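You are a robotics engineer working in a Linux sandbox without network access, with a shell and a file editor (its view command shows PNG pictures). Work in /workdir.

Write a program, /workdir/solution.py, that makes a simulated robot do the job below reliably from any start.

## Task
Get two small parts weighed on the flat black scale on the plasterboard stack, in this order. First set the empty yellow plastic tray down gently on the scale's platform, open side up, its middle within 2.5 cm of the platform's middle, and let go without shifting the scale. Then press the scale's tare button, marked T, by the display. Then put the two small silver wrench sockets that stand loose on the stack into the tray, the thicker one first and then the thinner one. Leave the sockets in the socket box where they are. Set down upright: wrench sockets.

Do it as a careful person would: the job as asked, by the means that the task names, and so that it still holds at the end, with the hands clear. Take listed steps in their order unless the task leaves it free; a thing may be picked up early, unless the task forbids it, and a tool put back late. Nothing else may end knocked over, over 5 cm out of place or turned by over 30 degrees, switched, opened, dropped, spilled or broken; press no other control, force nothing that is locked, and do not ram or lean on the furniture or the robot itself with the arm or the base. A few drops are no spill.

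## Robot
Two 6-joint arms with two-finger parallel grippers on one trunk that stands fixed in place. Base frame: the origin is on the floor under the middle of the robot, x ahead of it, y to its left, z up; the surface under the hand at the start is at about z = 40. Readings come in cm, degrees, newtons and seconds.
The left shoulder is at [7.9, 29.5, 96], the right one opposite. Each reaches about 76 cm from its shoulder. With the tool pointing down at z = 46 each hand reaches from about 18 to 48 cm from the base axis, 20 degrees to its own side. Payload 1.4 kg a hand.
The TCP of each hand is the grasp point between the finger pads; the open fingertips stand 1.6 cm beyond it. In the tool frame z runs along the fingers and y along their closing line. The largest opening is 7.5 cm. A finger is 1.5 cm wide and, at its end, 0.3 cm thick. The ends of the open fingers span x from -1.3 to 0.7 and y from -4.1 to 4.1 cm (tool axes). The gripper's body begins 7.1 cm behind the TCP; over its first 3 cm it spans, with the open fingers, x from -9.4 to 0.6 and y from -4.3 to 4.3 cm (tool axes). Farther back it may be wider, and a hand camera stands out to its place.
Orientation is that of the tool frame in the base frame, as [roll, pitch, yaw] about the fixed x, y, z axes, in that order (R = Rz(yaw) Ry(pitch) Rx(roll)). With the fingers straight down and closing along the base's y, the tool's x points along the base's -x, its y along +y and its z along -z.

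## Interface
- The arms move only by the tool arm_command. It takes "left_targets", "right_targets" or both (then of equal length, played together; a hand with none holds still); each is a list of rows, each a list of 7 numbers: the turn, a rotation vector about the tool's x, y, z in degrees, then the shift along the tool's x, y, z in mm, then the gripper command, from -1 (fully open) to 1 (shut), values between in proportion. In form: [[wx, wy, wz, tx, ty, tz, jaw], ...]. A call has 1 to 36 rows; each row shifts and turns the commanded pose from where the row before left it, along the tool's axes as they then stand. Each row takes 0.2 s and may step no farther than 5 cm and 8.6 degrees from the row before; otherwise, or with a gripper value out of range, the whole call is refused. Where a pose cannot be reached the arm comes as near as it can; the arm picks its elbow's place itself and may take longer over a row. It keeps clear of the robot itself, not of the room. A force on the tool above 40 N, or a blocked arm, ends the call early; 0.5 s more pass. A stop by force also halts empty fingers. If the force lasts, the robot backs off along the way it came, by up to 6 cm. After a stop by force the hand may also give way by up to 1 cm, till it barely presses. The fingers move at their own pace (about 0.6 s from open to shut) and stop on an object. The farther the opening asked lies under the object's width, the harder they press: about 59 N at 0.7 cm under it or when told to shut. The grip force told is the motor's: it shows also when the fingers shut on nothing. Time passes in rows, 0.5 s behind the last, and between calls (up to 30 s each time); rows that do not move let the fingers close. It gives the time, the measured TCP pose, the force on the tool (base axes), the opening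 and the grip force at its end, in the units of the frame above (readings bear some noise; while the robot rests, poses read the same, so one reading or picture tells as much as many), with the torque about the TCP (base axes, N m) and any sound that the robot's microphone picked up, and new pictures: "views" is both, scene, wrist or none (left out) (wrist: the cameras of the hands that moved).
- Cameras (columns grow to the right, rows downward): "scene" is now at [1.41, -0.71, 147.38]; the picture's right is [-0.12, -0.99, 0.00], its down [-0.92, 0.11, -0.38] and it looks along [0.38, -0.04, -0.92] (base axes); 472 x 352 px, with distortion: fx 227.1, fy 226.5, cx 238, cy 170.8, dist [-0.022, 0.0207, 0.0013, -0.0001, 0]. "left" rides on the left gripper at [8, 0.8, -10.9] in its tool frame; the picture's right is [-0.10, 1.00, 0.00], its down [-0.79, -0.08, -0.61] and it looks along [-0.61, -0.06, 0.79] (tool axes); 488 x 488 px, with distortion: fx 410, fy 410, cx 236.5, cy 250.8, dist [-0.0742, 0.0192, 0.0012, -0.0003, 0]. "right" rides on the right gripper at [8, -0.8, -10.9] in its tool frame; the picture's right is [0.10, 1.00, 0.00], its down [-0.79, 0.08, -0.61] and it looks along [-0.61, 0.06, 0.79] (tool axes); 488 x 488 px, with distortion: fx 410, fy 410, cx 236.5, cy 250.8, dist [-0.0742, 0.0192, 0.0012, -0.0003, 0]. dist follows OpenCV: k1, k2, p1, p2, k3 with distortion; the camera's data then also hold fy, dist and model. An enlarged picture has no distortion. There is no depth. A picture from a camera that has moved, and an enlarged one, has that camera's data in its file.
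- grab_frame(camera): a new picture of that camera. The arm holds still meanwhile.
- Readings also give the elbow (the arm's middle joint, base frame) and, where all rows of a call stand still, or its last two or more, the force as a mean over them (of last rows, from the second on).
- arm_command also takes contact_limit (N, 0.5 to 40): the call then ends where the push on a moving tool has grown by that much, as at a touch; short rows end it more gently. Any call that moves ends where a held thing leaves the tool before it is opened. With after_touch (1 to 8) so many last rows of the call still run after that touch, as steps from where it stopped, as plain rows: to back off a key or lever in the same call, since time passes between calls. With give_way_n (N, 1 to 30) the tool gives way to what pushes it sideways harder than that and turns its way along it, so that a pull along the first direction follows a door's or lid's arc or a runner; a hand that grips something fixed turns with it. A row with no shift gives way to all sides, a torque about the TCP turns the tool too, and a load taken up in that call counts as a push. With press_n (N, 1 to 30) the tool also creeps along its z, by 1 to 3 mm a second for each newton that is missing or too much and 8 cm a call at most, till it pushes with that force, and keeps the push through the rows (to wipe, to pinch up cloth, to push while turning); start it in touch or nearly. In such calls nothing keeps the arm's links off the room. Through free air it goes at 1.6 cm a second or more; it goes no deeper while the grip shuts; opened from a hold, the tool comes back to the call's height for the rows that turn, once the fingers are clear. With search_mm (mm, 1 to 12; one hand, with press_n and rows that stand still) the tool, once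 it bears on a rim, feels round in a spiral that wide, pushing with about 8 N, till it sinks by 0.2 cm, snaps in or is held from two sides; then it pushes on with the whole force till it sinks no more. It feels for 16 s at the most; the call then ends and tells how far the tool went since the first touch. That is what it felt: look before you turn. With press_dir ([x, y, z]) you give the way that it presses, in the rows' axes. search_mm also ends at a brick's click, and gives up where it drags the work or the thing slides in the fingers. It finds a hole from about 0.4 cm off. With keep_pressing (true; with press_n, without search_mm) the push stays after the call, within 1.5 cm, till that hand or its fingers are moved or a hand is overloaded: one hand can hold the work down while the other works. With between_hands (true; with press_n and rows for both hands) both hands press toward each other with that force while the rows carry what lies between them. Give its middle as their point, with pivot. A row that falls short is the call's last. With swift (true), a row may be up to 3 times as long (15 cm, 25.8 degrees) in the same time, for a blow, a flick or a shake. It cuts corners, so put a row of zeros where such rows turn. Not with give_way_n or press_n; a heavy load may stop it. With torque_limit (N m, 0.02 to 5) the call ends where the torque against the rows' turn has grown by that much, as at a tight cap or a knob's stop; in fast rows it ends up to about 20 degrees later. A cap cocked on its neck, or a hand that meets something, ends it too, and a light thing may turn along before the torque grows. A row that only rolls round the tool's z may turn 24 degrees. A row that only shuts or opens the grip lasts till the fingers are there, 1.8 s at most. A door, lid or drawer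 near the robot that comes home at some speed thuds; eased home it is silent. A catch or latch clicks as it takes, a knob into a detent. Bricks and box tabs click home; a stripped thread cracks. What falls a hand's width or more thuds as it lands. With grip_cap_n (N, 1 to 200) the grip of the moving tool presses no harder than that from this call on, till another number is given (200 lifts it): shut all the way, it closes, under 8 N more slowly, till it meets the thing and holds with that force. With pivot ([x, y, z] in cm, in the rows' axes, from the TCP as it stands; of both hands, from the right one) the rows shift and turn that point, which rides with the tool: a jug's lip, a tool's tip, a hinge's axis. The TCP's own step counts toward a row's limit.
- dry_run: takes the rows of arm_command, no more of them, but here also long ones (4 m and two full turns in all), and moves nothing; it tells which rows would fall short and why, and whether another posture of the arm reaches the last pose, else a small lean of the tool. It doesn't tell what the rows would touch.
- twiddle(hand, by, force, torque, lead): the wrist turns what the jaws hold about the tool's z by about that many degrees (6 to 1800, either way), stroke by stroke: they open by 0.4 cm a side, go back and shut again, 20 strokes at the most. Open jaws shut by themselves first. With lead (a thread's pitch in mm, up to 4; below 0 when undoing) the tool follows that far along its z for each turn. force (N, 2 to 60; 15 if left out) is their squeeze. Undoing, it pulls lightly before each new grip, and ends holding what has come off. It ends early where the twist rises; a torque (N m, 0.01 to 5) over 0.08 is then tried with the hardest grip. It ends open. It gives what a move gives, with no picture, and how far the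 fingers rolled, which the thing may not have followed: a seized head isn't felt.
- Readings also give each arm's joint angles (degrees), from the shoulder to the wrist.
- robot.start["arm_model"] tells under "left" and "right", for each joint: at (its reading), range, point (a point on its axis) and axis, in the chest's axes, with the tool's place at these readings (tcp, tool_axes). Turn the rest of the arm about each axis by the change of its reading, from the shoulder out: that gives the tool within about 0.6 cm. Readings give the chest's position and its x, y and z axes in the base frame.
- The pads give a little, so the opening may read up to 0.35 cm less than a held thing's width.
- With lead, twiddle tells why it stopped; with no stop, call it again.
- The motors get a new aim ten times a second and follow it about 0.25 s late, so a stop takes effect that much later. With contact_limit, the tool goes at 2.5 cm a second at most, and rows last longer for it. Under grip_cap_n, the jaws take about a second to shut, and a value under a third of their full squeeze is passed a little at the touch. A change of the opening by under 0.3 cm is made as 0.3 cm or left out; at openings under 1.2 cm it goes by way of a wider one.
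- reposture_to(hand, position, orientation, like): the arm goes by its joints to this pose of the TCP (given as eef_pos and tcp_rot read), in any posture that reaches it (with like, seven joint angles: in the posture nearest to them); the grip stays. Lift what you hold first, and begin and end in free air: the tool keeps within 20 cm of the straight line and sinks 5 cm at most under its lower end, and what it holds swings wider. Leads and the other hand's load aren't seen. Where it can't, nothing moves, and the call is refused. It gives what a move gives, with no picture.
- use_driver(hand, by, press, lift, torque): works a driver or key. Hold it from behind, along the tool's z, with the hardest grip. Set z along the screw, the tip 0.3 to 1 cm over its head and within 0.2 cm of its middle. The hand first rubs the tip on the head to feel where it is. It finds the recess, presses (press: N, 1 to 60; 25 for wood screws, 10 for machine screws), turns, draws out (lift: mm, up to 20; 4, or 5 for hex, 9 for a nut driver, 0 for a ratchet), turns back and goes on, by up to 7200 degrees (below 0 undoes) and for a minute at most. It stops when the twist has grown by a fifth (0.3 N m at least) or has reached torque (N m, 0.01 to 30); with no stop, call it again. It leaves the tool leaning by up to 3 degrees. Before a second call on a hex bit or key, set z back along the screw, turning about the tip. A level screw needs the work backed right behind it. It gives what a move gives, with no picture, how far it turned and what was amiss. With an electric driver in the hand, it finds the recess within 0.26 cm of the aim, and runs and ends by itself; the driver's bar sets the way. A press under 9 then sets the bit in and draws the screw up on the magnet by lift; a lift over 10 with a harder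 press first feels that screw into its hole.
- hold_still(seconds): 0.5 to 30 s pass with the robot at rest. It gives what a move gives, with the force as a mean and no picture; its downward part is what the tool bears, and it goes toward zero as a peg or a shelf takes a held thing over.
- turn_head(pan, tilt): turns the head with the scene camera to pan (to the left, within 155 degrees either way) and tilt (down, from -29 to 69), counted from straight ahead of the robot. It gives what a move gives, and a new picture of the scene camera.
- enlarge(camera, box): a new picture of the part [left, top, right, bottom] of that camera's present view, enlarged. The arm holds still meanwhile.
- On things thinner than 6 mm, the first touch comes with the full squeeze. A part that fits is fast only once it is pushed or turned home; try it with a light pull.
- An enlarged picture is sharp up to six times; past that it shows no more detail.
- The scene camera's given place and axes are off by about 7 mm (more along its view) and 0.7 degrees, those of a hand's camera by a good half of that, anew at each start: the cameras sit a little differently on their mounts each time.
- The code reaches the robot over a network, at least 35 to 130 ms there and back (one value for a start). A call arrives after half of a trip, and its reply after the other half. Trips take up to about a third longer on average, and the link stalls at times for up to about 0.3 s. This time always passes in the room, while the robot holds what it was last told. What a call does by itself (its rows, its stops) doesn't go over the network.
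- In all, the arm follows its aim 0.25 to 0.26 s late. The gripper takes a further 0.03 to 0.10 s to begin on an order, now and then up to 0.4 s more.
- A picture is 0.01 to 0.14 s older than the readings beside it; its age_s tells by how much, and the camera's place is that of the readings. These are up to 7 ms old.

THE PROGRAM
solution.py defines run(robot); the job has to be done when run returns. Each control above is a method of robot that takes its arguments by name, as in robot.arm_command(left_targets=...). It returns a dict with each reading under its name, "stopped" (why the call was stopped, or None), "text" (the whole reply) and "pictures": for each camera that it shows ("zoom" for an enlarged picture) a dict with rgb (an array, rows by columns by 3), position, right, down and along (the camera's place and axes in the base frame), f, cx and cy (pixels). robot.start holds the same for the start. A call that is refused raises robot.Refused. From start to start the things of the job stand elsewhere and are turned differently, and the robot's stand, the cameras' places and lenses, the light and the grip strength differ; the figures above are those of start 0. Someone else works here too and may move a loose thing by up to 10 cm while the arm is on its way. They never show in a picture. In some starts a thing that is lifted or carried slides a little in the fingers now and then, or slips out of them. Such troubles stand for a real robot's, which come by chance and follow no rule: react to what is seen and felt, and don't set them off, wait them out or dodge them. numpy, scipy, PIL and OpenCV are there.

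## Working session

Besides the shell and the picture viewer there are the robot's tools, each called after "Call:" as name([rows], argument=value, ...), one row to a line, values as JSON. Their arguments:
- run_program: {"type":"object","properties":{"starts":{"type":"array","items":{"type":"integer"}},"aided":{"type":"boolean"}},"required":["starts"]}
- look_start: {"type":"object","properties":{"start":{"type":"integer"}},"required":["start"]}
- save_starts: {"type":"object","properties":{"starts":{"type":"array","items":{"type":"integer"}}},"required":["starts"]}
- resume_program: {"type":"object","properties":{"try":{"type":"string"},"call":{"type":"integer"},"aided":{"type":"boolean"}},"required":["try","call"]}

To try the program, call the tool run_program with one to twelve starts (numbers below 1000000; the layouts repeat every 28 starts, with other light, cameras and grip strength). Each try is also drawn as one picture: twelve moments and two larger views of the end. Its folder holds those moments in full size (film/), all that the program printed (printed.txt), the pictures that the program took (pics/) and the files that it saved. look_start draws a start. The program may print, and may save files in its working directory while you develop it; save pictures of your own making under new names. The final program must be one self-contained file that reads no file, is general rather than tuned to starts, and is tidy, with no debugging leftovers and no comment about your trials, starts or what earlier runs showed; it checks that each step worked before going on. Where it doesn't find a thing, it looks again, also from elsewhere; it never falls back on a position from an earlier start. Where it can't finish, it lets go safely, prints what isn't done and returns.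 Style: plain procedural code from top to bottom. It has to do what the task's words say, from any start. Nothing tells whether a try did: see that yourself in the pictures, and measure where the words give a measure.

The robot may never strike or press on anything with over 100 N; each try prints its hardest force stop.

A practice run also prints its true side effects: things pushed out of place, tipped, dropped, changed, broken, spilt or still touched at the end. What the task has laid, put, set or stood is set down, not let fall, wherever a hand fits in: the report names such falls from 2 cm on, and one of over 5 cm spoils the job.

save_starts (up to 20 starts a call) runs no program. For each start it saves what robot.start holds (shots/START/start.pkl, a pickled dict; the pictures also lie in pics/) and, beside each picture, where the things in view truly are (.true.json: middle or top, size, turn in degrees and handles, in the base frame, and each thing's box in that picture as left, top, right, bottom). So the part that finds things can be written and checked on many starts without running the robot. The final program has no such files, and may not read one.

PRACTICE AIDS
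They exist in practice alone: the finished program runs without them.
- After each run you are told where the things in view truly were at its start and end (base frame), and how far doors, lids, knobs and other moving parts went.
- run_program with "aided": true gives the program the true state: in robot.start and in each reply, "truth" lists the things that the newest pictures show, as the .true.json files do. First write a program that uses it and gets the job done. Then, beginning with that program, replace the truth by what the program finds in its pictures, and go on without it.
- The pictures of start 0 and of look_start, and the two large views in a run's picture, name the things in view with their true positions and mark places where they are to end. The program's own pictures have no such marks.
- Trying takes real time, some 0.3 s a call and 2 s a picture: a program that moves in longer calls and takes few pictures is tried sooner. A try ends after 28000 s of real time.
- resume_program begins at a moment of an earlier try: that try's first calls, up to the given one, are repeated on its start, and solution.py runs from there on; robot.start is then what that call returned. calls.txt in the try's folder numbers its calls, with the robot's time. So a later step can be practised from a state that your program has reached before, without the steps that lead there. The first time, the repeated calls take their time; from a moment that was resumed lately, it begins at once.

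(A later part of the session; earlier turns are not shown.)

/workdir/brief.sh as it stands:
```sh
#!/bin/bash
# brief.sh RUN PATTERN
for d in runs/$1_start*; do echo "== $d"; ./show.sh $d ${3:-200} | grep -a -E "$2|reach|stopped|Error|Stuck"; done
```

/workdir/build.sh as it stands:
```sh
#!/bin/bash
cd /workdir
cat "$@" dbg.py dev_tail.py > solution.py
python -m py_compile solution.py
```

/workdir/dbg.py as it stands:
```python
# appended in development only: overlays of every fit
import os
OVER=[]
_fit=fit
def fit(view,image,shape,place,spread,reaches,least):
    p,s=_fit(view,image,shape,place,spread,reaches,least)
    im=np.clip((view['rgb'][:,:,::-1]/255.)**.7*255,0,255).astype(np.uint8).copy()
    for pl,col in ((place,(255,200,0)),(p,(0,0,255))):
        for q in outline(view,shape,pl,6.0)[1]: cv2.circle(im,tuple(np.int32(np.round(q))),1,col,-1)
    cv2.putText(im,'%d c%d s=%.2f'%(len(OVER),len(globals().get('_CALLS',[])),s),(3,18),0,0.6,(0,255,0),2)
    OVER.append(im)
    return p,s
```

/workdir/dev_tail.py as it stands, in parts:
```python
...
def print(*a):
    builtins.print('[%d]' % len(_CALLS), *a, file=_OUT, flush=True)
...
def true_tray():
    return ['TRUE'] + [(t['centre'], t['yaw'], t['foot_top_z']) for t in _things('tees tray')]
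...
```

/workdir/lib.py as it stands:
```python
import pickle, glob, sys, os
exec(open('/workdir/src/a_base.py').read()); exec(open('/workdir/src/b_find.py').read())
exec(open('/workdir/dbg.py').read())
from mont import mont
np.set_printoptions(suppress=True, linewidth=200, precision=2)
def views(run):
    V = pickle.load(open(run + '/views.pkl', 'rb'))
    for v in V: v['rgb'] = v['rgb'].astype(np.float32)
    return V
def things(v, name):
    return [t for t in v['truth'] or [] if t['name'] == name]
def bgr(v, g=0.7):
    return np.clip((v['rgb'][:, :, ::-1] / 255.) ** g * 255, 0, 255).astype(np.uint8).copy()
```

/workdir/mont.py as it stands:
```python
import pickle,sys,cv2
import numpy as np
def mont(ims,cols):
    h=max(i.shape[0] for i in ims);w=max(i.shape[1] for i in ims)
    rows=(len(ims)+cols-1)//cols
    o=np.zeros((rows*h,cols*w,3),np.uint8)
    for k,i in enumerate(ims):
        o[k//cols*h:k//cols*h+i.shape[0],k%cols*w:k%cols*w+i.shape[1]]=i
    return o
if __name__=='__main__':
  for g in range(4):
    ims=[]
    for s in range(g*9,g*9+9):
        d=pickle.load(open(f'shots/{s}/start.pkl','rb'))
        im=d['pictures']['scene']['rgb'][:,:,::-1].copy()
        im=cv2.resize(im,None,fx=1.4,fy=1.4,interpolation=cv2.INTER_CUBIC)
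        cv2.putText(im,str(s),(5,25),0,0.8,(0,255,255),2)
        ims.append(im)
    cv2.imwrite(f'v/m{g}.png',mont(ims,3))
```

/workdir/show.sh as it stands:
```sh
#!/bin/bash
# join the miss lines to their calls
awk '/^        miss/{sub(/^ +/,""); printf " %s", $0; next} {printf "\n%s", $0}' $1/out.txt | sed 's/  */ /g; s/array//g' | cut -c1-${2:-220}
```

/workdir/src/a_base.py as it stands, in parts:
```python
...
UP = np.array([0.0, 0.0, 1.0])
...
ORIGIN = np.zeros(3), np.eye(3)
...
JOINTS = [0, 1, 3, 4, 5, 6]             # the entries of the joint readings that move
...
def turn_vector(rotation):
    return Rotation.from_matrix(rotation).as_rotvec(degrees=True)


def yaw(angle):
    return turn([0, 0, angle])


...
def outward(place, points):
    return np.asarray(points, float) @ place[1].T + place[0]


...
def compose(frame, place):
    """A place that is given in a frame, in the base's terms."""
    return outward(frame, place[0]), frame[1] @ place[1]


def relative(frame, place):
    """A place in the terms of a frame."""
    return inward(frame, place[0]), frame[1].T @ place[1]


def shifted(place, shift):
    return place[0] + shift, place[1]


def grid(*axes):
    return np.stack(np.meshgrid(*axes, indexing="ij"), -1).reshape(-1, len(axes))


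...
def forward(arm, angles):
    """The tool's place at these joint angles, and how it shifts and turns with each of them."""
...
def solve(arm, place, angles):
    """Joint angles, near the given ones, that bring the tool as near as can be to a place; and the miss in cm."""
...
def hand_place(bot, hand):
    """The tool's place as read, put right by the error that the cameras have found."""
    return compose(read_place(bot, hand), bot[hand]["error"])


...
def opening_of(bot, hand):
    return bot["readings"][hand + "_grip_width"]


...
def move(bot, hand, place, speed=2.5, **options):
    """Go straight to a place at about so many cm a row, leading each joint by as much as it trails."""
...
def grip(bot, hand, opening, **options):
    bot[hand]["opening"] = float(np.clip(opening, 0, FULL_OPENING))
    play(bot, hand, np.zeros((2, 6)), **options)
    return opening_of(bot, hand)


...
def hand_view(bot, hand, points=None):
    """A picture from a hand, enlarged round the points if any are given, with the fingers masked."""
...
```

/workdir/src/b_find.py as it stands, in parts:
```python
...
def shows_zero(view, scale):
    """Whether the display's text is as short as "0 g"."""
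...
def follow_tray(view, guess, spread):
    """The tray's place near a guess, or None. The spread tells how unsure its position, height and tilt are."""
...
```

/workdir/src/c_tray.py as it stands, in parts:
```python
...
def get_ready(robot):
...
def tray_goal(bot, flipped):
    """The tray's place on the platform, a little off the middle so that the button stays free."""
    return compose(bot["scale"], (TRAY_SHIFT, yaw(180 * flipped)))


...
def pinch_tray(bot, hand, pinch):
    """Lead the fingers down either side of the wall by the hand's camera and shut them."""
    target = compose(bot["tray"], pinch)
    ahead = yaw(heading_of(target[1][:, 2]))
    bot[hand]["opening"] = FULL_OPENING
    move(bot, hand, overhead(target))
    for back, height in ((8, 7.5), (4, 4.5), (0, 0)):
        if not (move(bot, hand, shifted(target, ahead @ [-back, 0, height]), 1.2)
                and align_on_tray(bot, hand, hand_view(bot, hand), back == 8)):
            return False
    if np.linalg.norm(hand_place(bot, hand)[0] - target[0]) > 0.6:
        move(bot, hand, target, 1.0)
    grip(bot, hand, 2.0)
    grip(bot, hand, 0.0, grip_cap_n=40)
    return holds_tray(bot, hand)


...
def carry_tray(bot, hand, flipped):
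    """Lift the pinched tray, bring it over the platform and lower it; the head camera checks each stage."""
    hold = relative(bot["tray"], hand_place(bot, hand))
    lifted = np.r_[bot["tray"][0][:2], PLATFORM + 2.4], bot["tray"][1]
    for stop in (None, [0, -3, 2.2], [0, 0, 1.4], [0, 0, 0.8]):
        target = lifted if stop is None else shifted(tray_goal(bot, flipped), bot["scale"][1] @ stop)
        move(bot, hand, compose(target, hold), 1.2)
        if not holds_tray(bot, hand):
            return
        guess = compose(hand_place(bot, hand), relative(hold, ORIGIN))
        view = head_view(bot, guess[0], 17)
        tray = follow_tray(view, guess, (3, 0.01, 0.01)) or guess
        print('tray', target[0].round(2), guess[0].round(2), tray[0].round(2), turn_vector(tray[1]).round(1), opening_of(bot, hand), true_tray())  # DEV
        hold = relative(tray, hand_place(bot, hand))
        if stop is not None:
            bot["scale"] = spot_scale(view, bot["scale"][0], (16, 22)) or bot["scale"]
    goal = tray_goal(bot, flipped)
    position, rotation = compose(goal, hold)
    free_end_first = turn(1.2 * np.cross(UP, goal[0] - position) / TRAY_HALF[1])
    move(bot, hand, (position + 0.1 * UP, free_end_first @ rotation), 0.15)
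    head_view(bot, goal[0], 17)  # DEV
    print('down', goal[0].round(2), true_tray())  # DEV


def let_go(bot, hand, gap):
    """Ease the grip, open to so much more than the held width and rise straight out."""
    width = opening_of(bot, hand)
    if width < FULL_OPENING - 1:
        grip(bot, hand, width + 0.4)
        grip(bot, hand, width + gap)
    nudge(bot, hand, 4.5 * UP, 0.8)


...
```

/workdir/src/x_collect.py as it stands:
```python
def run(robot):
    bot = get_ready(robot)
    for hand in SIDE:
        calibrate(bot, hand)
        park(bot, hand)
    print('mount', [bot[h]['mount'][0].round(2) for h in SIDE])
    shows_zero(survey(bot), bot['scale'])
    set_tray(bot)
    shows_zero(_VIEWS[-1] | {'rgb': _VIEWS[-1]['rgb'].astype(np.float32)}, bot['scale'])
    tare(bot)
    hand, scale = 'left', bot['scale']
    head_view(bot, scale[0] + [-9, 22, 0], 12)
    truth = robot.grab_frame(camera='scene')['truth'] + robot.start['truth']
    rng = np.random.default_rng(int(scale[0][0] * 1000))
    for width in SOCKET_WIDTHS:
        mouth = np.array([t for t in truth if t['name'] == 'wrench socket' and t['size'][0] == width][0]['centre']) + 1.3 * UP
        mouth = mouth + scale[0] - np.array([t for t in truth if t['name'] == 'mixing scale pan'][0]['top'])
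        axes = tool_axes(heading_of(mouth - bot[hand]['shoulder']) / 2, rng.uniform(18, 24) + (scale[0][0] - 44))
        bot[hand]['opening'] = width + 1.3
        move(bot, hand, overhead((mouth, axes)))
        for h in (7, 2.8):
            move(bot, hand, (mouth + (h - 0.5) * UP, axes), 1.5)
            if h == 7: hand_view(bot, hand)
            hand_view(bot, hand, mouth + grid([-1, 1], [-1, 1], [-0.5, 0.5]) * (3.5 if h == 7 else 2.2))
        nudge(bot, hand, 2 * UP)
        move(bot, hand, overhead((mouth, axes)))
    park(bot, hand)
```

```bash
cd /workdir && ./brief.sh 012 "spare|down|tray in|display|pressed" 170
```

```text
== runs/012_start1
[12] display 1.44 2.9
[12] spare 2.0 right 0 2.0 36
[21] tray in scale [ 9.08 -27.08 -1.8 ] 0.5 ['TRUE', ([58.9, -18.5, 42.2], -178.0, [40.0, 44.5])]
[21] spare 1.0 right 0 4.0 36
[40] down [50.79 7.34 41.8 ] ['TRUE', ([50.3, 7.6, 44.3], -179.0, [41.8, 46.9])]
[54] tray in scale [ 1.11 -0.36 0. ] -0.7 ['TRUE', ([50.3, 7.6, 44.0], -179.0, [41.8, 46.3])]
[54] spare 2.0 left 0 0.0 20
[74] down [50.89 7.53 41.8 ] ['TRUE', ([51.3, 6.4, 44.0], -179.0, [41.8, 46.3])]
[81] tray in scale [ 1.94 -1.38 0. ] 0.9 ['TRUE', ([51.1, 6.8, 44.0], -178.0, [41.8, 46.3])]
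[81] spare 2.0 left 0 0.0 26
[101] down [50.76 7.36 41.8 ] ['TRUE', ([49.5, 6.7, 44.2], -179.0, [41.8, 46.6])]
[107] tray in scale [ 0.25 -1.39 0. ] 0.0 ['TRUE', ([49.5, 6.7, 44.0], -179.0, [41.8, 46.3])]
[107] display 0.7 4.85
[115] pressed [ 0.02 -0.06 0.11] 1
[119] tray in scale [ 0.25 -1.39 0. ] 0.0 ['TRUE', ([49.5, 6.7, 44.0], -179.0, [41.8, 46.3])]
[119] display 0.8 2.9
== runs/012_start13
[12] display 1.48 2.85
[12] spare 2.0 right 0 2.0 26
[31] down [48.75 0.31 41.8 ] ['TRUE', ([50.3, 2.3, 44.3], 180.0, [41.8, 46.7])]
[37] tray in scale [ 1.24 -0.81 0. ] -1.2 ['TRUE', ([50.3, 2.2, 44.0], 180.0, [41.8, 46.3])]
[37] display 1.09 4.8
[47] pressed [-0.1 -0.01 -0.24] 1
[51] tray in scale [ 1.23 -0.82 0. ] -1.2 ['TRUE', ([50.3, 2.2, 44.0], 180.0, [41.8, 46.3])]
[51] display 1.12 2.9
== runs/012_start18
[12] display 1.51 2.8
[12] spare 2.0 right 0 4.0 26
[31] down [52.96 3.08 41.8 ] ['TRUE', ([54.5, 1.7, 44.2], -179.0, [41.8, 46.6])]
[37] tray in scale [ 0.37 -1.26 0. ] -0.1 ['TRUE', ([54.5, 1.7, 44.0], -179.0, [41.8, 46.3])]
[37] display 1.0 4.75
[47] pressed [ 0.05 -0.22 -0.05] 1
[51] tray in scale [ 0.37 -1.27 0. ] -0.1 ['TRUE', ([54.5, 1.7, 44.0], -179.0, [41.8, 46.3])]
[51] display 1.05 2.85
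== runs/012_start3
[12] display 1.4 2.9
[12] spare 2.0 right 0 0.0 20
[31] down [42.65 1.24 41.8 ] ['TRUE', ([44.4, 2.3, 44.2], -179.0, [41.8, 46.6])]
[37] tray in scale [ 0.33 -0.88 0. ] -0.4 ['TRUE', ([44.4, 2.2, 44.0], -179.0, [41.8, 46.3])]
[37] display 1.1 4.8
[47] pressed [-0.33 0.17 -0.37] 1
[51] tray in scale [ 0.34 -0.9 0. ] -0.0 ['TRUE', ([44.4, 2.2, 44.0], -179.0, [41.8, 46.3])]
[51] display 1.13 2.9
== runs/012_start4
[12] display 1.78 2.8
[12] spare 2.0 right 0 0.0 20
[31] down [42.36 0.49 41.8 ] ['TRUE', ([44.3, 2.0, 44.3], -180.0, [41.8, 46.8])]
[37] tray in scale [ 0.28 -0.94 -0. ] -0.4 ['TRUE', ([44.3, 2.0, 44.0], -180.0, [41.8, 46.3])]
[37] display 0.79 4.75
[45] pressed [ 0.34 -0.1 -0.41] 1
[49] tray in scale [ 0.29 -0.95 -0. ] -0.4 ['TRUE', ([44.3, 2.0, 44.0], -180.0, [41.8, 46.3])]
[49] display 0.83 2.85
== runs/012_start6
[20] display 1.36 2.8
[20] spare 2.0 right 0 2.0 36
[40] down [49.65 0.92 41.8 ] ['TRUE', ([49.4, 2.0, 44.1], -179.0, [41.8, 46.5])]
[47] tray in scale [ 0.19 -0.47 -0. ] -0.4 ['TRUE', ([49.4, 2.0, 44.0], -179.0, [41.8, 46.3])]
[47] spare 2.0 left 0 0.0 20
[67] down [48.99 0.76 41.8 ] ['TRUE', ([48.9, 1.2, 44.1], -179.0, [41.8, 46.5])]
[73] tray in scale [-0.29 -1.44 -0. ] -0.3 ['TRUE', ([48.9, 1.1, 44.0], -179.0, [41.8, 46.3])]
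[73] display 0.95 4.65
[81] pressed [ 0.02 -0.21 0.09] 1
[85] tray in scale [-0.25 -1.43 -0. ] -0.1 ['TRUE', ([48.9, 1.1, 44.0], -179.0, [41.8, 46.3])]
[85] display 1.0 2.8
```

```bash
cd /workdir && for s in 13 3; do ./show.sh runs/012_start$s 190 | awk '/^\[23\]/,/^\[31\]/' | sed "s/'TRUE', //"; done; ./show.sh runs/012_start1 190 | awk '/^\[32\]/,/^\[40\]/'| sed "s/'TRUE', //"; ./show.sh runs/012_start1 190 | awk '/^\[66\]/,/^\[74\]/'| sed "s/'TRUE', //"; sed -n 7,21p runs/012_start6/calls.txt | tr '\n' ' '
```

```text
[23] tray [ 53.52 -31.7 44.2 ] [ 52.88 -31.72 43.67] [ 52.6 -31.53 43.67] [-0.2 0.9 2.2] 0.28 [([52.5, -30.2, 45.7], -178.0, [43.2, 48.2])]
 .24 29.5 r 25 [47.23, -11.57, 47.46] F [-3.2, -2.1, 4.1] w 0.28 34.6 miss [-0.04 -0.44 -0.07] [ 1. 0.4 -0.7]
[25] tray [49.01 -2.58 44. ] [48.92 -3.1 43.71] [48.55 -3.96 43.71] [-1.2 0.4 3.4] 0.28 [([49.0, -2.8, 45.2], -179.0, [42.1, 48.3])]
 .26 30.9 r 4 [47.39, -7.41, 46.85] F [-3.7, -3.0, 2.3] w 0.28 33.9 miss [ 0.25 -0.12 0.07] [ 0.2 -0.1 0.1]
[27] tray [48.75 0.34 43.2 ] [49.04 0.21 43.26] [49.13 -0.01 43.26] [-0.1 -0.1 0.7] 0.28 [([49.6, 1.1, 44.7], 179.0, [41.8, 47.6])]
 .28 32.0 r 2 [47.63, -6.71, 46.48] F [-3.4, -3.0, 5.0] w 0.28 34.8 miss [0.53 0.36 0.29] [-0.2 -0.6 0.4]
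[29] tray [48.75 0.35 42.6 ] [49.35 0.73 42.96] [49.42 0.63 42.96] [ 0.3 -0.6 0.9] 0.28 [([49.9, 1.8, 44.5], 180.0, [41.8, 47.2])]
 .30 34.4 r 9 [48.01, -6.2, 46.02] F [-5.9, -5.2, 10.0] w 0.28 34.8 miss [0.96 0.82 0.53] [-1.3 -1.5 1.1]
[31] down [48.75 0.31 41.8 ] [([50.3, 2.3, 44.3], 180.0, [41.8, 46.7])]
[23] tray [ 45.96 -25.99 44.2 ] [ 45.54 -26.12 43.77] [ 45.33 -26.34 43.77] [-0.4 0.6 2.4] 0.26 [([46.3, -25.6, 45.9], -178.0, [43.4, 48.3])]
 .24 28.8 r 21 [43.77, -11.12, 47.27] F [-2.1, -2.0, 3.4] w 0.26 32.8 miss [-0.21 -0.38 -0.11] [ 0.7 0.1 -0.3]
[25] tray [42.84 -1.68 44. ] [42.62 -2.1 43.76] [42.38 -2.33 43.76] [-0.8 0. 2.7] 0.26 [([43.7, -2.0, 45.6], -178.0, [42.9, 48.3])]
 .26 30.2 r 4 [44.04, -7.81, 46.74] F [-3.4, -3.5, 2.5] w 0.26 32.6 miss [ 0.17 -0.24 0.15] [ 0.4 -0. -0.2]
[27] tray [42.67 1.29 43.2 ] [42.84 1.02 43.27] [42.71 0.9 43.27] [-0.5 -0. 1.6] 0.26 [([44.1, 1.3, 45.0], -180.0, [42.3, 47.7])]
 .28 31.3 r 2 [43.78, -7.4, 46.07] F [-5.3, -4.2, 6.3] w 0.26 32.7 miss [-0.16 0.06 0.08] [ 0.3 0.1 -0.1]
[29] tray [42.64 1.29 42.6 ] [42.48 1.33 42.63] [42.55 1.34 42.63] [-0.3 0.1 1.1] 0.26 [([44.0, 1.7, 44.4], -180.0, [41.8, 47.1])]
 .30 33.1 r 6 [44.32, -6.85, 45.61] F [-3.0, -2.1, 3.9] w 0.26 32.6 miss [0.4 0.66 0.31] [-0.9 -0.5 0.3]
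[31] down [42.65 1.24 41.8 ] [([44.4, 2.3, 44.2], -179.0, [41.8, 46.6])]
[32] tray [ 60.57 -18.05 44.2 ] [ 59.61 -18.25 43.3 ] [ 59.41 -18.75 43.3 ] [-0.2 1.6 1.7] 0.28 [([57.9, -19.1, 45.6], -177.0, [43.0, 48.1])]
 .33 39.8 r 21 [45.81, -6.11, 48.23] F [-1.6, -1.7, 2.7] w 0.28 33.1 miss [ 0.24 -0.54 -0.02] [ 0.8 -0.1 -0.7]
[34] tray [50.84 4.39 44. ] [51.06 3.8 43.81] [51.43 2.69 43.81] [-1.1 -0.1 3.3] 0.28 [([50.1, 2.0, 45.4], -178.0, [42.5, 48.2])]
 .35 41.4 r 5 [44.93, -1.41, 47.47] F [-1.3, -3.5, 3.5] w 0.28 34.3 miss [ 0.13 -0.12 0.01] [ 0.2 -0.2 0. ]
[36] tray [50.76 7.36 43.2 ] [50.92 7.23 43.2 ] [51.08 6.99 43.2 ] [-0.2 -0.2 0.4] 0.28 [([49.8, 6.4, 44.6], 180.0, [41.8, 47.5])]
 .37 42.5 r 2 [45.07, -0.92, 47.18] F [-3.0, -5.6, 8.3] w 0.28 34.4 miss [0.36 0.21 0.32] [-0.2 -0.5 0.4]
[38] tray [50.76 7.35 42.6 ] [51.18 7.57 43.02] [51.24 7.46 43.02] [ 0.4 -0.5 0.7] 0.28 [([49.9, 6.9, 44.5], -180.0, [41.8, 47.2])]
 .39 44.7 r 8 [45.43, -0.15, 46.77] F [-3.9, -4.8, 9.2] w 0.28 33.6 miss [0.73 0.9 0.62] [-1.2 -1.2 1.4]
[40] down [50.79 7.34 41.8 ] [([50.3, 7.6, 44.3], -179.0, [41.8, 46.9])]
[66] tray [52.08 8.46 44.2 ] [51.3 8.79 43.6 ] [50.45 8.65 43.6 ] [0.6 0.8 0.6] 0.28 [([49.4, 7.8, 44.4], -179.0, [42.1, 46.7])]
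 .67 75.2 l 4 [50.33, 13.47, 46.43] F [-0.3, 1.6, -0.3] w 0.28 32.9 miss [-0.15 0.25 -0.09] [-0.7 0.3 0.3]
[68] tray [50.85 4.34 44. ] [50.67 4.64 43.78] [50.68 4.67 43.78] [0.8 0.3 1.3] 0.28 [([49.6, 3.8, 44.6], -179.0, [42.2, 47.0])]
 .69 76.5 l 3 [50.37, 16.14, 45.77] F [1.3, -1.5, -0.2] w 0.28 32.4 miss [-0.15 -0.22 0.03] [0.3 0.5 0. ]
[70] tray [50.89 7.53 43.2 ] [50.68 7.29 43.28] [50.64 7. 43.28] [-0.3 0.5 0.9] 0.28 [([49.5, 6.2, 44.2], -179.0, [41.8, 46.5])]
 .71 77.5 l 2 [50.89, 16.5, 45.71] F [-9.4, 1.9, 12.1] w 0.28 32.8 miss [ 0.35 -0.16 0.58] [ 0.2 -0.1 -0. ]
[72] tray [50.89 7.53 42.6 ] [51.24 7.36 43.21] [51.29 7.28 43.21] [-0.2 -0.1 1.1] 0.28 [([50.1, 6.5, 44.2], -179.0, [41.8, 46.5])]
 .73 80.2 l 10 [51.92, 16.19, 45.64] F [-4.5, 1.3, 12.1] w 0.28 32.8 miss [ 1.43 -0.57 1.24] [ 0.6 -1.3 -0.2]
[74] down [50.89 7.53 41.8 ] [([51.3, 6.4, 44.0], -179.0, [41.8, 46.3])]
7 11.8 s turn_head 8 11.9 s enlarge 9 12.1 s enlarge 10 12.2 s enlarge 11 12.4 s enlarge 12 12.6 s enlarge 13 14.1 s turn_head 14 14.2 s enlarge 15 14.3 s enlarge 16 16.2 s turn_head 17 16.3 s enlarge 18 17.8 s turn_head 19 17.9 s enlarge 20 18.1 s enlarge 21 21.2 s arm_command 
```

```bash
cd /workdir && python - <<'E'
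s=open('src/c_tray.py').read()
s=s.replace("    grip(bot, hand, 0.0, grip_cap_n=40)\n","    grip(bot, hand, 0.0, grip_cap_n=200)\n")
s=s.replace("""    for stop in (None, [0, -3, 2.2], [0, 0, 1.4], [0, 0, 0.8]):""","""    hold0 = hold  # DEV
    def peek():  # DEV
        g = compose(hand_place(bot, hand), relative(hold0, ORIGIN)); t = follow_tray(hand_view(bot, hand), g, (1.5, 1.5, 5))  # DEV
        print('peek', t and ((outward(t, hold0[0]) - outward(g, hold0[0])).round(2), turn_vector(t[1] @ g[1].T).round(1)), opening_of(bot, hand), true_tray())  # DEV
    peek()  # DEV
    for stop in (None, [0, -3, 2.6], [0, 0, 2.0], [0, 0, 1.4]):""")
s=s.replace("        hold = relative(tray, hand_place(bot, hand))\n        if stop","        peek()  # DEV\n        hold = relative(tray, hand_place(bot, hand))\n        if stop")
a=s.index("    goal = tray_goal(bot, flipped)\n    position"); b=s.index("def let_go")
s=s[:a]+'''    for force, height in ((4, 0.4), (1.5, -0.5)):
        grip(bot, hand, 0.0, grip_cap_n=force)
        peek()  # DEV
        move(bot, hand, shifted(compose(tray_goal(bot, flipped), hold), height * UP), 0.2)
        peek()  # DEV


'''+s[b:]
s=s.replace("PLATFORM + 2.4]","PLATFORM + 2.8]")
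open('src/c_tray.py','w').write(s)
s=open('src/x_collect.py').read()
s=s.replace("    shows_zero(_VIEWS","    return\n    shows_zero(_VIEWS")
open('src/x_tray.py','w').write(s)
E
./build.sh src/a_base.py src/b_find.py src/c_tray.py src/x_tray.py
```

```text
(no output)
```

Call:
run_program(starts=[13,1,4], aided=true)

```text
start 13: the program ran to its end; ended at 47 s after 48 calls; force stops 0; side effects: none; picture: runs/013_start13/film.png
truly, at the start (base frame, cm): tees tray middle [53.2, -30.0, 42.2], turned -178.0 degrees; mixing scale pan top [49.0, 3.2, 41.8], turned -178.0 degrees; mixing scale tare button middle [43.3, 13.4, 41.9], slid to -0.0 (shut 0.0, open 0.2); wrench socket middle [47.0, 19.0, 41.3], turned -180.0 degrees; tees tray top [53.2, -30.0, 40.3], turned -178.0 degrees; wrench socket middle [33.4, 31.2, 41.3], turned -128.0 degrees; mixing scale middle [49.0, 5.0, 40.9], turned -178.0 degrees; grey wire offcut middle [52.9, 37.7, 40.7]; twin and earth drum middle [44.2, 49.0, 45.5], turned -150.0 degrees
truly, at the end (base frame, cm): tees tray middle [50.0, 2.3, 44.0], turned -180.0 degrees; mixing scale pan top [49.0, 3.2, 41.8], turned -178.0 degrees; mixing scale tare button middle [43.3, 13.4, 41.9], slid to -0.0 (shut 0.0, open 0.2); wrench socket middle [47.0, 19.0, 41.3], turned -180.0 degrees; tees tray top [50.0, 2.3, 42.1], turned -180.0 degrees; wrench socket middle [33.4, 31.2, 41.3], turned -128.0 degrees; twin and earth drum middle [44.2, 49.0, 45.5], turned -150.0 degrees; grey wire offcut middle [52.9, 37.7, 40.7]; battery pack middle [53.4, -57.9, 43.8], turned -176.0 degrees
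truly, parts that move: mixing scale tare button slides from 0 (shut) to 2 (open) mm: -0 at the start, -0 to -0 on the way, -0 at the end; bare grinder spindle turns from 0 (shut) to 360 (open) degrees: -0 at the start, -0 to -0 on the way, -0 at the end; angle grinder switch slides from 0 (shut) to 12 (open) mm: 0 at the start, 0 to 0 on the way, 0 at the end; black tool case lid turns from 0 (shut) to 105 (open) degrees: -0 at the start, -0 to -0 on the way, -0 at the end

start 1: the program ran to its end; ended at 85 s after 94 calls; force stops 0; side effects: none; picture: runs/013_start1/film.png
truly, at the start (base frame, cm): tees tray middle [51.7, -17.8, 42.2], turned -178.0 degrees; mixing scale pan top [49.0, 8.2, 41.8], turned -178.0 degrees; mixing scale tare button middle [43.3, 18.4, 41.9], slid to -0.0 (shut 0.0, open 0.2); wrench socket middle [43.8, 24.4, 41.3], turned 157.0 degrees; tees tray top [51.7, -17.8, 40.3], turned -178.0 degrees; wrench socket middle [34.3, 23.5, 41.3], turned -162.0 degrees; mixing scale middle [49.0, 10.0, 40.9], turned -178.0 degrees; grey wire offcut middle [52.9, 42.7, 40.7]; twin and earth drum middle [44.2, 54.0, 45.5], turned -150.0 degrees
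truly, at the end (base frame, cm): tees tray middle [49.8, 6.6, 44.0], turned -179.0 degrees; mixing scale pan top [49.0, 8.2, 41.8], turned -178.0 degrees; mixing scale tare button middle [43.3, 18.4, 41.9], slid to -0.0 (shut 0.0, open 0.2); wrench socket middle [43.8, 24.4, 41.3], turned 157.0 degrees; tees tray top [49.8, 6.6, 42.1], turned -179.0 degrees; wrench socket middle [34.3, 23.5, 41.3], turned -162.0 degrees; twin and earth drum middle [44.2, 54.0, 45.5], turned -150.0 degrees; grey wire offcut middle [52.9, 42.7, 40.7]; battery pack middle [53.4, -52.9, 43.8], turned -176.0 degrees
truly, parts that move: mixing scale tare button slides from 0 (shut) to 2 (open) mm: -0 at the start, -0 to -0 on the way, -0 at the end; angle grinder switch slides from 0 (shut) to 12 (open) mm: 0 at the start, 0 to 0 on the way, 0 at the end; bare grinder spindle turns from 0 (shut) to 360 (open) degrees: -0 at the start, -0 to -0 on the way, -0 at the end; black tool case lid turns from 0 (shut) to 105 (open) degrees: -0 at the start, -0 to -0 on the way, -0 at the end; black tool case handle turns from 0 (shut) to 90 (open) degrees: -0 at the start, -0 to -0 on the way, -0 at the end

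start 4: the program ran to its end; ended at 47 s after 48 calls; force stops 0; side effects: none; picture: runs/013_start4/film.png
truly, at the start (base frame, cm): tees tray middle [49.9, -19.2, 42.2], turned -178.0 degrees; mixing scale pan top [44.1, 3.2, 41.8], turned -178.0 degrees; mixing scale tare button middle [38.3, 13.4, 41.9], slid to -0.0 (shut 0.0, open 0.2); wrench socket middle [44.2, 21.4, 41.3], turned 57.0 degrees; tees tray top [49.9, -19.2, 40.3], turned -178.0 degrees; wrench socket middle [28.9, 21.5, 41.3], turned 101.0 degrees; mixing scale middle [44.0, 5.0, 40.9], turned -178.0 degrees; grey wire offcut middle [47.9, 37.7, 40.7]; twin and earth drum middle [39.2, 49.0, 45.5], turned -150.0 degrees
truly, at the end (base frame, cm): tees tray middle [44.8, 2.3, 44.0], turned -180.0 degrees; mixing scale pan top [44.1, 3.2, 41.8], turned -178.0 degrees; mixing scale tare button middle [38.3, 13.4, 41.9], slid to -0.0 (shut 0.0, open 0.2); wrench socket middle [44.2, 21.4, 41.3], turned 57.0 degrees; tees tray top [44.8, 2.3, 42.1], turned -180.0 degrees; wrench socket middle [28.9, 21.5, 41.3], turned 101.0 degrees; twin and earth drum middle [39.2, 49.0, 45.5], turned -150.0 degrees; grey wire offcut middle [47.9, 37.7, 40.7]; battery pack middle [48.4, -57.9, 43.8], turned -176.0 degrees
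truly, parts that move: mixing scale tare button slides from 0 (shut) to 2 (open) mm: -0 at the start, -0 to -0 on the way, -0 at the end; bare grinder spindle turns from 0 (shut) to 360 (open) degrees: -0 at the start, -0 to -0 on the way, -0 at the end; black tool case lid turns from 0 (shut) to 105 (open) degrees: -0 at the start, -0 to -0 on the way, -0 at the end; black tool case handle turns from 0 (shut) to 90 (open) degrees: -0 at the start, -0 to -0 on the way, -0 at the end
```

```bash
cd /workdir && ./brief.sh 013 "peek|tray in|spare|grip_cap" 150 | sed "s/'TRUE', //"
```

```text
== runs/013_start1
[12] spare 2.0 right 0 2.0 36
 .21 21.6 r 2 {'grip_cap_n': 200} [49.93, -27.79, 44.51] F [-2.2, 0.3, 3.3] w 0.24 54.9 
[22] peek (([ 0.42, -0.32, -0.33]), ([ 0. , -2.6, -0.5])) 0.24 [([51.7, -18.2, 42.3], -178.0, [40.0, 44.5])]
[25] peek (([ 0.42, -0.28, -0.38]), ([ 0.1, -2.7, -0.4])) 0.24 [([51.0, -18.3, 46.2], -178.0, [43.8, 48.6])]
[28] peek (([ 0.58, -0.25, -0.49]), ([-0. , -3.6, -0.6])) 0.24 [([49.9, 1.7, 45.7], -179.0, [42.7, 48.7])]
[31] peek (([ 0.15, -0.27, -0.16]), ([-0.5, -2.3, -0.2])) 0.24 [([49.6, 6.2, 44.8], 180.0, [41.8, 47.8])]
[34] peek (([ 0.15, -0.29, -0.19]), ([-0.2, -2.3, -0.4])) 0.24 [([49.8, 6.6, 44.7], -180.0, [41.8, 47.5])]
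 .35 31.5 r 2 {'grip_cap_n': 4} [47.12, -1.09, 47.77] F [-0.6, -1.6, 2.0] w 0.28 8.3 
[36] peek (([ 0.12, -0.29, -0.16]), ([-0.2, -2.1, -0.4])) 0.28 [([49.6, 6.7, 44.6], -180.0, [41.8, 47.4])]
[38] peek (([ 0.26, -0.29, -0.24]), ([ 0.6, -1.9, -0.4])) 0.3 [([50.0, 7.3, 44.3], -180.0, [41.8, 46.7])]
 .39 34.9 r 2 {'grip_cap_n': 1.5} [47.39, -0.44, 47.04] F [-1.7, -3.1, 4.5] w 0.3 5.1 
[40] peek (([ 0.29, -0.29, -0.28]), ([ 0.7, -2. , -0.5])) 0.3 [([50.0, 7.3, 44.3], -180.0, [41.8, 46.7])]
[42] peek (([ 0.54, -0.29, -0.41]), ([ 1.5, -2.3, 0.3])) 0.32 [([50.3, 7.7, 44.0], -179.0, [41.8, 46.3])]
[56] tray in scale [ 1.1 -0.44 0. ] -0.1 [([50.3, 7.5, 44.0], -179.0, [41.8, 46.3])]
[56] spare 2.0 left 0 0.0 20
 .66 64.3 l 2 {'grip_cap_n': 200} [51.03, 17.13, 44.22] F [-3.9, 0.7, 3.7] w 0.24 55.3 
[67] peek (([ 0.7 , -0.17, -0.17]), ([-0.2, 0. , -2. ])) 0.24 [([50.3, 7.4, 44.1], -179.0, [41.8, 46.4])]
[70] peek (([ 0.66, -0.17, -0.17]), ([-0.2, 0.1, -1.7])) 0.24 [([49.5, 7.7, 46.1], -179.0, [43.7, 48.5])]
[73] peek (([ 0.59, -0.16, -0.14]), ([-0.1, 0.1, -1.3])) 0.24 [([49.2, 3.9, 46.6], -179.0, [44.3, 49.0])]
[76] peek (([ 0.31, -0.18, -0.1 ]), ([-0.1, -0.5, -1.8])) 0.24 [([49.0, 6.7, 45.9], -179.0, [43.6, 48.3])]
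[79] peek (([ 0.19, -0.17, -0.04]), ([ 0.2, -0.6, -1.4])) 0.24 [([49.6, 6.6, 45.8], -179.0, [43.4, 48.2])]
 .80 70.6 l 2 {'grip_cap_n': 4} [50.33, 16.45, 45.74] F [-3.9, 0.8, 3.3] w 0.3 8.7 
[81] peek (([ 0.61, -0.22, -0.13]), ([ 0.3, 0.1, -1.5])) 0.3 [([49.5, 6.6, 45.6], -179.0, [43.3, 48.0])]
[83] peek (([ 0.67, -0.23, -0.16]), ([ 0.1, 0.1, -1.8])) 0.3 [([48.9, 6.8, 44.3], -179.0, [42.0, 46.5])]
 .84 73.6 l 2 {'grip_cap_n': 1.5} [49.74, 16.52, 44.45] F [-4.0, 1.8, 3.1] w 0.32 6.2 
[85] peek None 0.32 [([49.0, 6.8, 44.1], -179.0, [41.8, 46.5])]
[87] peek (([ 0.04, -0.26, -0.03]), ([ 0.8, 0.1, -0.4])) 0.32 [([49.7, 6.6, 44.0], -179.0, [41.8, 46.3])]
[94] tray in scale [ 0.53 -1.55 0. ] 0.3 [([49.8, 6.6, 44.0], -179.0, [41.8, 46.3])]
== runs/013_start13
[12] spare 2.0 right 0 2.0 26
 .21 21.4 r 2 {'grip_cap_n': 200} [51.47, -40.09, 43.54] F [1.3, -0.2, 0.8] w 0.25 57.0 
[22] peek (([ 0.16, -0.19, -0.16]), ([-0.5, -0.8, -0.4])) 0.25 [([53.2, -30.2, 42.2], -178.0, [40.0, 44.5])]
[25] peek (([ 0.13, -0.2 , -0.14]), ([-0.9, -1.2, -0.7])) 0.25 [([52.6, -30.3, 46.2], -178.0, [43.7, 48.7])]
[28] peek (([ 0.01, -0.2 , 0.02]), ([-1.1, -1.5, -0.8])) 0.25 [([48.8, -2.9, 45.5], -178.0, [42.4, 48.6])]
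[31] peek (([ 0.05, -0.09, 0.02]), ([-1.1, -1.7, 0.9])) 0.25 [([49.2, 0.8, 44.9], 179.0, [41.9, 48.0])]
[34] peek (([ 0.03, -0.19, -0. ]), ([-1.2, -1.6, -0.6])) 0.25 [([49.4, 1.4, 44.7], 179.0, [41.8, 47.6])]
 .35 32.3 r 2 {'grip_cap_n': 4} [47.1, -7.04, 46.78] F [-3.6, -3.6, 5.4] w 0.29 8.4 
[36] peek (([ 0.03, -0.09, 0.04]), ([-1.2, -1.8, 0.8])) 0.29 [([49.4, 1.5, 44.7], 179.0, [41.8, 47.5])]
[38] peek (([-0.17, -0.14, 0.21]), ([-1. , -1.5, -0. ])) 0.29 [([49.8, 1.9, 44.3], 180.0, [41.8, 46.8])]
 .39 35.1 r 2 {'grip_cap_n': 1.5} [47.57, -6.7, 46.08] F [-1.9, 0.1, 2.8] w 0.29 5.5 
[40] peek (([-0.25, -0.16, 0.26]), ([-1.1, -1. , -0.3])) 0.29 [([49.8, 2.0, 44.3], 180.0, [41.8, 46.8])]
[42] peek (([-0.17, -0.19, 0.22]), ([-0.2, -1.6, 0. ])) 0.32 [([50.0, 2.2, 44.0], -179.0, [41.8, 46.3])]
[48] tray in scale [ 1.03 -0.74 0. ] -0.5 [([50.0, 2.3, 44.0], -180.0, [41.8, 46.3])]
== runs/013_start4
[12] spare 2.0 right 0 0.0 20
 .21 22.0 r 2 {'grip_cap_n': 200} [44.87, -30.66, 43.52] F [-0.3, -1.1, 0.9] w 0.24 59.3 
[22] peek (([ 0.05, -0.39, -0.12]), ([ 0.2, -1. , -0.6])) 0.24 [([44.8, -20.7, 42.3], -179.0, [40.0, 44.5])]
[25] peek (([-0.14, 0.2 , 0.2 ]), ([-0.3, 0.2, -1.2])) 0.24 [([44.2, -20.7, 46.4], -179.0, [44.0, 48.8])]
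[28] peek (([-0.14, 0.21, 0.18]), ([-0.2, 0.2, -1.1])) 0.24 [([43.7, -2.8, 46.3], -179.0, [43.7, 48.9])]
[31] peek (([-0.2 , 0.21, 0.2 ]), ([-0.3, -0. , -1.3])) 0.24 [([43.7, 1.2, 45.7], -180.0, [43.0, 48.3])]
[34] peek (([-0.21, 0.2 , 0.2 ]), ([-0.3, -0. , -1.3])) 0.24 [([44.1, 1.5, 45.1], -180.0, [42.4, 47.8])]
 .35 31.7 r 2 {'grip_cap_n': 4} [43.81, -7.59, 46.82] F [-2.5, -1.8, 2.5] w 0.29 9.1 
[36] peek (([-0.19, 0.22, 0.16]), ([-0.3, 0.1, -1.3])) 0.29 [([44.1, 1.5, 45.1], -180.0, [42.3, 47.8])]
[38] peek (([-0.1 , -0.38, 0.05]), ([ 0.2, -0.7, -0.6])) 0.29 [([44.3, 1.7, 44.4], 180.0, [41.8, 47.0])]
 .39 34.7 r 2 {'grip_cap_n': 1.5} [43.88, -7.38, 45.92] F [-3.0, -1.6, 3.9] w 0.29 6.2 
[40] peek (([-0.09, -0.38, 0.04]), ([ 0.1, -0.8, -0.6])) 0.29 [([44.2, 1.7, 44.3], -180.0, [41.8, 46.9])]
[42] peek (([ 0.03, -0.37, -0.19]), ([ 0.6, -0.9, -0.5])) 0.31 [([44.8, 2.2, 44.0], -180.0, [41.8, 46.3])]
[48] tray in scale [ 0.72 -0.66 -0. ] -0.4 [([44.8, 2.3, 44.0], -180.0, [41.8, 46.3])]
```

```bash
cd /workdir && cat > t_err.py <<'E'
from lib import *
exec(open('src/c_tray.py').read())
class R: pass
for run in sorted(glob.glob('runs/01[23]_start*')):
    V=views(run); M,st=pickle.load(open(run+'/moves.pkl','rb'))
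    s=int(run.split('start')[1]); r=R(); r.start=dict(st,pictures=pickle.load(open(f'shots/{s}/start.pkl','rb'))['pictures']); bot=get_ready(r); arm=bot['right']
    pin=[m for m in M if m['hand']=='right' and m['options'].get('grip_cap_n',0)>=40][0]
    hv=[v for v in V if v['cam']=='right' and v['call']<pin['call']][-1]
    E=hv['error']
    def q_of(m): return np.array(m['read']['right_joint angles'])[JOINTS]
    q0=q_of(pin); F0=forward(arm,q0)[0]; T0=compose(F0,E)
    tr=[t for t in things(hv,'tees tray') if 'centre' in t][0]
    tray0=(np.r_[tr['centre'][:2],40.],yaw(2)); hold=relative(T0,tray0)
    def link5(q): return forward(arm,np.r_[q[:5],0])[0]
    E5=relative(link5(q0),compose(T0,relative(F0,link5(q0))))
    # joint offsets + world shift
    J=forward(arm,q0)[1].copy(); J[3:]/=15
    H=np.c_[J*np.pi/180,np.r_[np.eye(3),np.zeros((3,3))]]; P=np.diag(np.array([1,1,1,3,3,3,.8,.8,.8])**2.)
    y=np.r_[T0[0]-F0[0],np.radians(turn_vector(T0[1]@F0[1].T))]; x=P@H.T@np.linalg.solve(H@P@H.T+1e-6*np.eye(6),y)
    print(run,'E',E[0],turn_vector(E[1]),'dq',x[:6].round(1),x[6:].round(1))
    n=0
    for v in V:
        if v['cam']!='scene' or v['call']<pin['call']: continue
        m=[m for m in M if m['call']<v['call']][-1]; q=q_of(m); F=forward(arm,q)[0]
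        t=[t for t in things(v,'tees tray') if 'centre' in t]
        n+=1
        if n>2 or not t: break
        out=[]
        for T in (compose(F,E),compose(compose(link5(q),E5),relative(link5(q),F)),shifted(forward(arm,q+x[:6])[0],x[6:])):
            p=compose(T,hold); c=outward(p,grid([-7,7],[-10,10],[0,4.5])); cc=outward(p,[0,0,2.25])
            out.append('%s [%.1f %.1f]'%((cc-t[0]['centre']).round(1),c[:,2].min(),c[:,2].max()))
        print('   true',t[0]['foot_top_z'],t[0]['tilt'],'dq6 %.0f'%(q-q0)[5],'| tool',out[0],'| link5',out[1],'| joints',out[2])
E
python t_err.py
```

```text
runs/012_start1 E [-0.85  0.6   1.76] [-0.16  3.9   2.49] dq [ 0.2 -0.8 -0.8  5.5  0.1  2.6] [ 2.4  0.4 -0.6]
   true [43.0, 48.1] 2 dq6 -0 | tool [ 0.1  0.4 -0. ] [43.1 48.0] | link5 [ 0.1  0.4 -0. ] [43.1 48.0] | joints [-0.   0.4  0.1] [43.2 48.2]
   true [42.5, 48.2] 3 dq6 28 | tool [-0.5  1.9  0.6] [43.6 48.5] | link5 [-0.5  2.2  0.2] [42.8 48.3] | joints [-0.5  1.4  0.5] [42.9 48.8]
runs/012_start13 E [-0.31 -1.53  0.22] [-2.4   1.63  0.58] dq [-1.1 -0.5 -0.4  3.1 -2.5 -0.6] [ 0.9 -1.4 -0.1]
   true [43.2, 48.2] 1 dq6 0 | tool [0.1 0.1 0.2] [43.5 48.3] | link5 [0.1 0.1 0.2] [43.5 48.3] | joints [0.1 0.2 0.3] [43.6 48.3]
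   true [42.1, 48.3] 4 dq6 36 | tool [-0.1  1.3  0.8] [43.5 48.5] | link5 [0.8 1.7 0.9] [43.3 49.0] | joints [0.  0.9 0.4] [42.7 48.5]
runs/012_start18 E [ 0.14  1.93 -0.29] [0.98 1.09 0.13] dq [ 1.3 -0.1  0.1  1.1  1.6  1.2] [0.  1.3 0.3]
   true [43.1, 48.2] 1 dq6 0 | tool [0.  0.2 0.2] [43.3 48.2] | link5 [0.  0.2 0.2] [43.3 48.2] | joints [-0.   0.2  0.2] [43.3 48.3]
   true [43.2, 48.4] 2 dq6 22 | tool [-0.   0.5  0.3] [43.6 48.5] | link5 [-0.6  0.2 -0.1] [43.3 48.2] | joints [-0.2  0.3  0.4] [43.7 48.7]
runs/012_start3 E [ 0.84 -0.55 -0.23] [-1.03  0.32  2.96] dq [-0.9  0.2  0.2  0.2 -1.2  2.1] [-0.4 -0.6  0.1]
   true [43.4, 48.3] 1 dq6 0 | tool [0.2 0.2 0.1] [43.6 48.4] | link5 [0.2 0.2 0.1] [43.6 48.4] | joints [0.2 0.2 0.1] [43.6 48.4]
   true [42.9, 48.3] 2 dq6 34 | tool [0.2 0.9 0.5] [43.7 48.4] | link5 [0.8 0.6 0.6] [43.8 48.7] | joints [0.4 0.6 0.4] [43.4 48.5]
runs/012_start4 E [ 1.54 -0.33 -0.42] [0.99 1.04 6.29] dq [-0.8  0.4  0.4  0.2  0.8  5.6] [-0.8 -0.1  0.3]
   true [43.4, 48.2] 1 dq6 0 | tool [0.  0.3 0.1] [43.5 48.3] | link5 [0.  0.3 0.1] [43.5 48.3] | joints [0.1 0.3 0.1] [43.5 48.3]
   true [43.2, 48.5] 2 dq6 25 | tool [-0.2  1.   0.2] [43.6 48.5] | link5 [0.4 0.5 0.3] [43.7 48.6] | joints [0.3 0.8 0.1] [43.6 48.5]
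runs/012_start6 E [-0.23  0.95 -0.46] [ 0.34  3.26 -0.9 ] dq [ 0.8 -0.7 -0.1  4.   1.1 -0.6] [0.6 0.6 0.7]
   true [43.6, 48.6] 1 dq6 0 | tool [-0.1  0.1 -0.1] [43.6 48.5] | link5 [-0.1  0.1 -0.1] [43.6 48.5] | joints [-0.2  0.1 -0. ] [43.7 48.5]
   true [42.8, 48.2] 3 dq6 27 | tool [-0.4  0.9  0.2] [43.2 48.2] | link5 [-0.6  0.8 -0.3] [42.4 47.9] | joints [-0.5  0.2  0.1] [42.6 48.5]
runs/013_start1 E [-0.84  0.51  1.91] [-0.74  3.55  2.32] dq [-0.1 -0.8 -0.9  5.3 -0.8  2.4] [ 2.3  0.2 -0.7]
   true [43.8, 48.6] 1 dq6 -0 | tool [0.  0.3 0.1] [43.8 48.7] | link5 [0.  0.3 0.1] [43.8 48.7] | joints [-0.1  0.3  0.2] [43.9 48.8]
   true [42.7, 48.7] 4 dq6 25 | tool [-0.5  2.   0.7] [43.9 48.9] | link5 [-0.5  2.2  0.4] [43.4 48.8] | joints [-0.5  1.6  0.8] [43.7 49.3]
runs/013_start13 E [-0.34 -1.53  0.3 ] [-2.47  1.52  0.5 ] dq [-1.1 -0.5 -0.4  3.  -2.6 -0.7] [ 1.  -1.4 -0.2]
   true [43.7, 48.7] 1 dq6 -0 | tool [0.  0.2 0.1] [43.8 48.7] | link5 [0.  0.2 0.1] [43.8 48.7] | joints [0.  0.2 0.1] [43.9 48.8]
   true [42.4, 48.6] 4 dq6 36 | tool [-0.1  1.3  0.7] [43.7 48.7] | link5 [0.7 1.8 0.8] [43.5 49.2] | joints [-0.   1.   0.3] [42.8 48.7]
runs/013_start4 E [-3.53  0.19  1.51] [0.4  0.27 5.2 ] dq [-0.1 -1.  -1.4  2.6  0.4  5.1] [ 2.8  0.4 -1. ]
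   true [44.0, 48.8] 1 dq6 0 | tool [0.1 0.4 0.1] [44.1 48.8] | link5 [0.1 0.4 0.1] [44.1 48.8] | joints [-0.   0.4  0.1] [44.2 48.9]
   true [43.7, 48.9] 2 dq6 26 | tool [-0.2  1.2  0.3] [44.2 49.0] | link5 [-0.6  2.7  0.1] [44.0 48.8] | joints [-0.3  1.6  0.5] [44.4 49.2]
```

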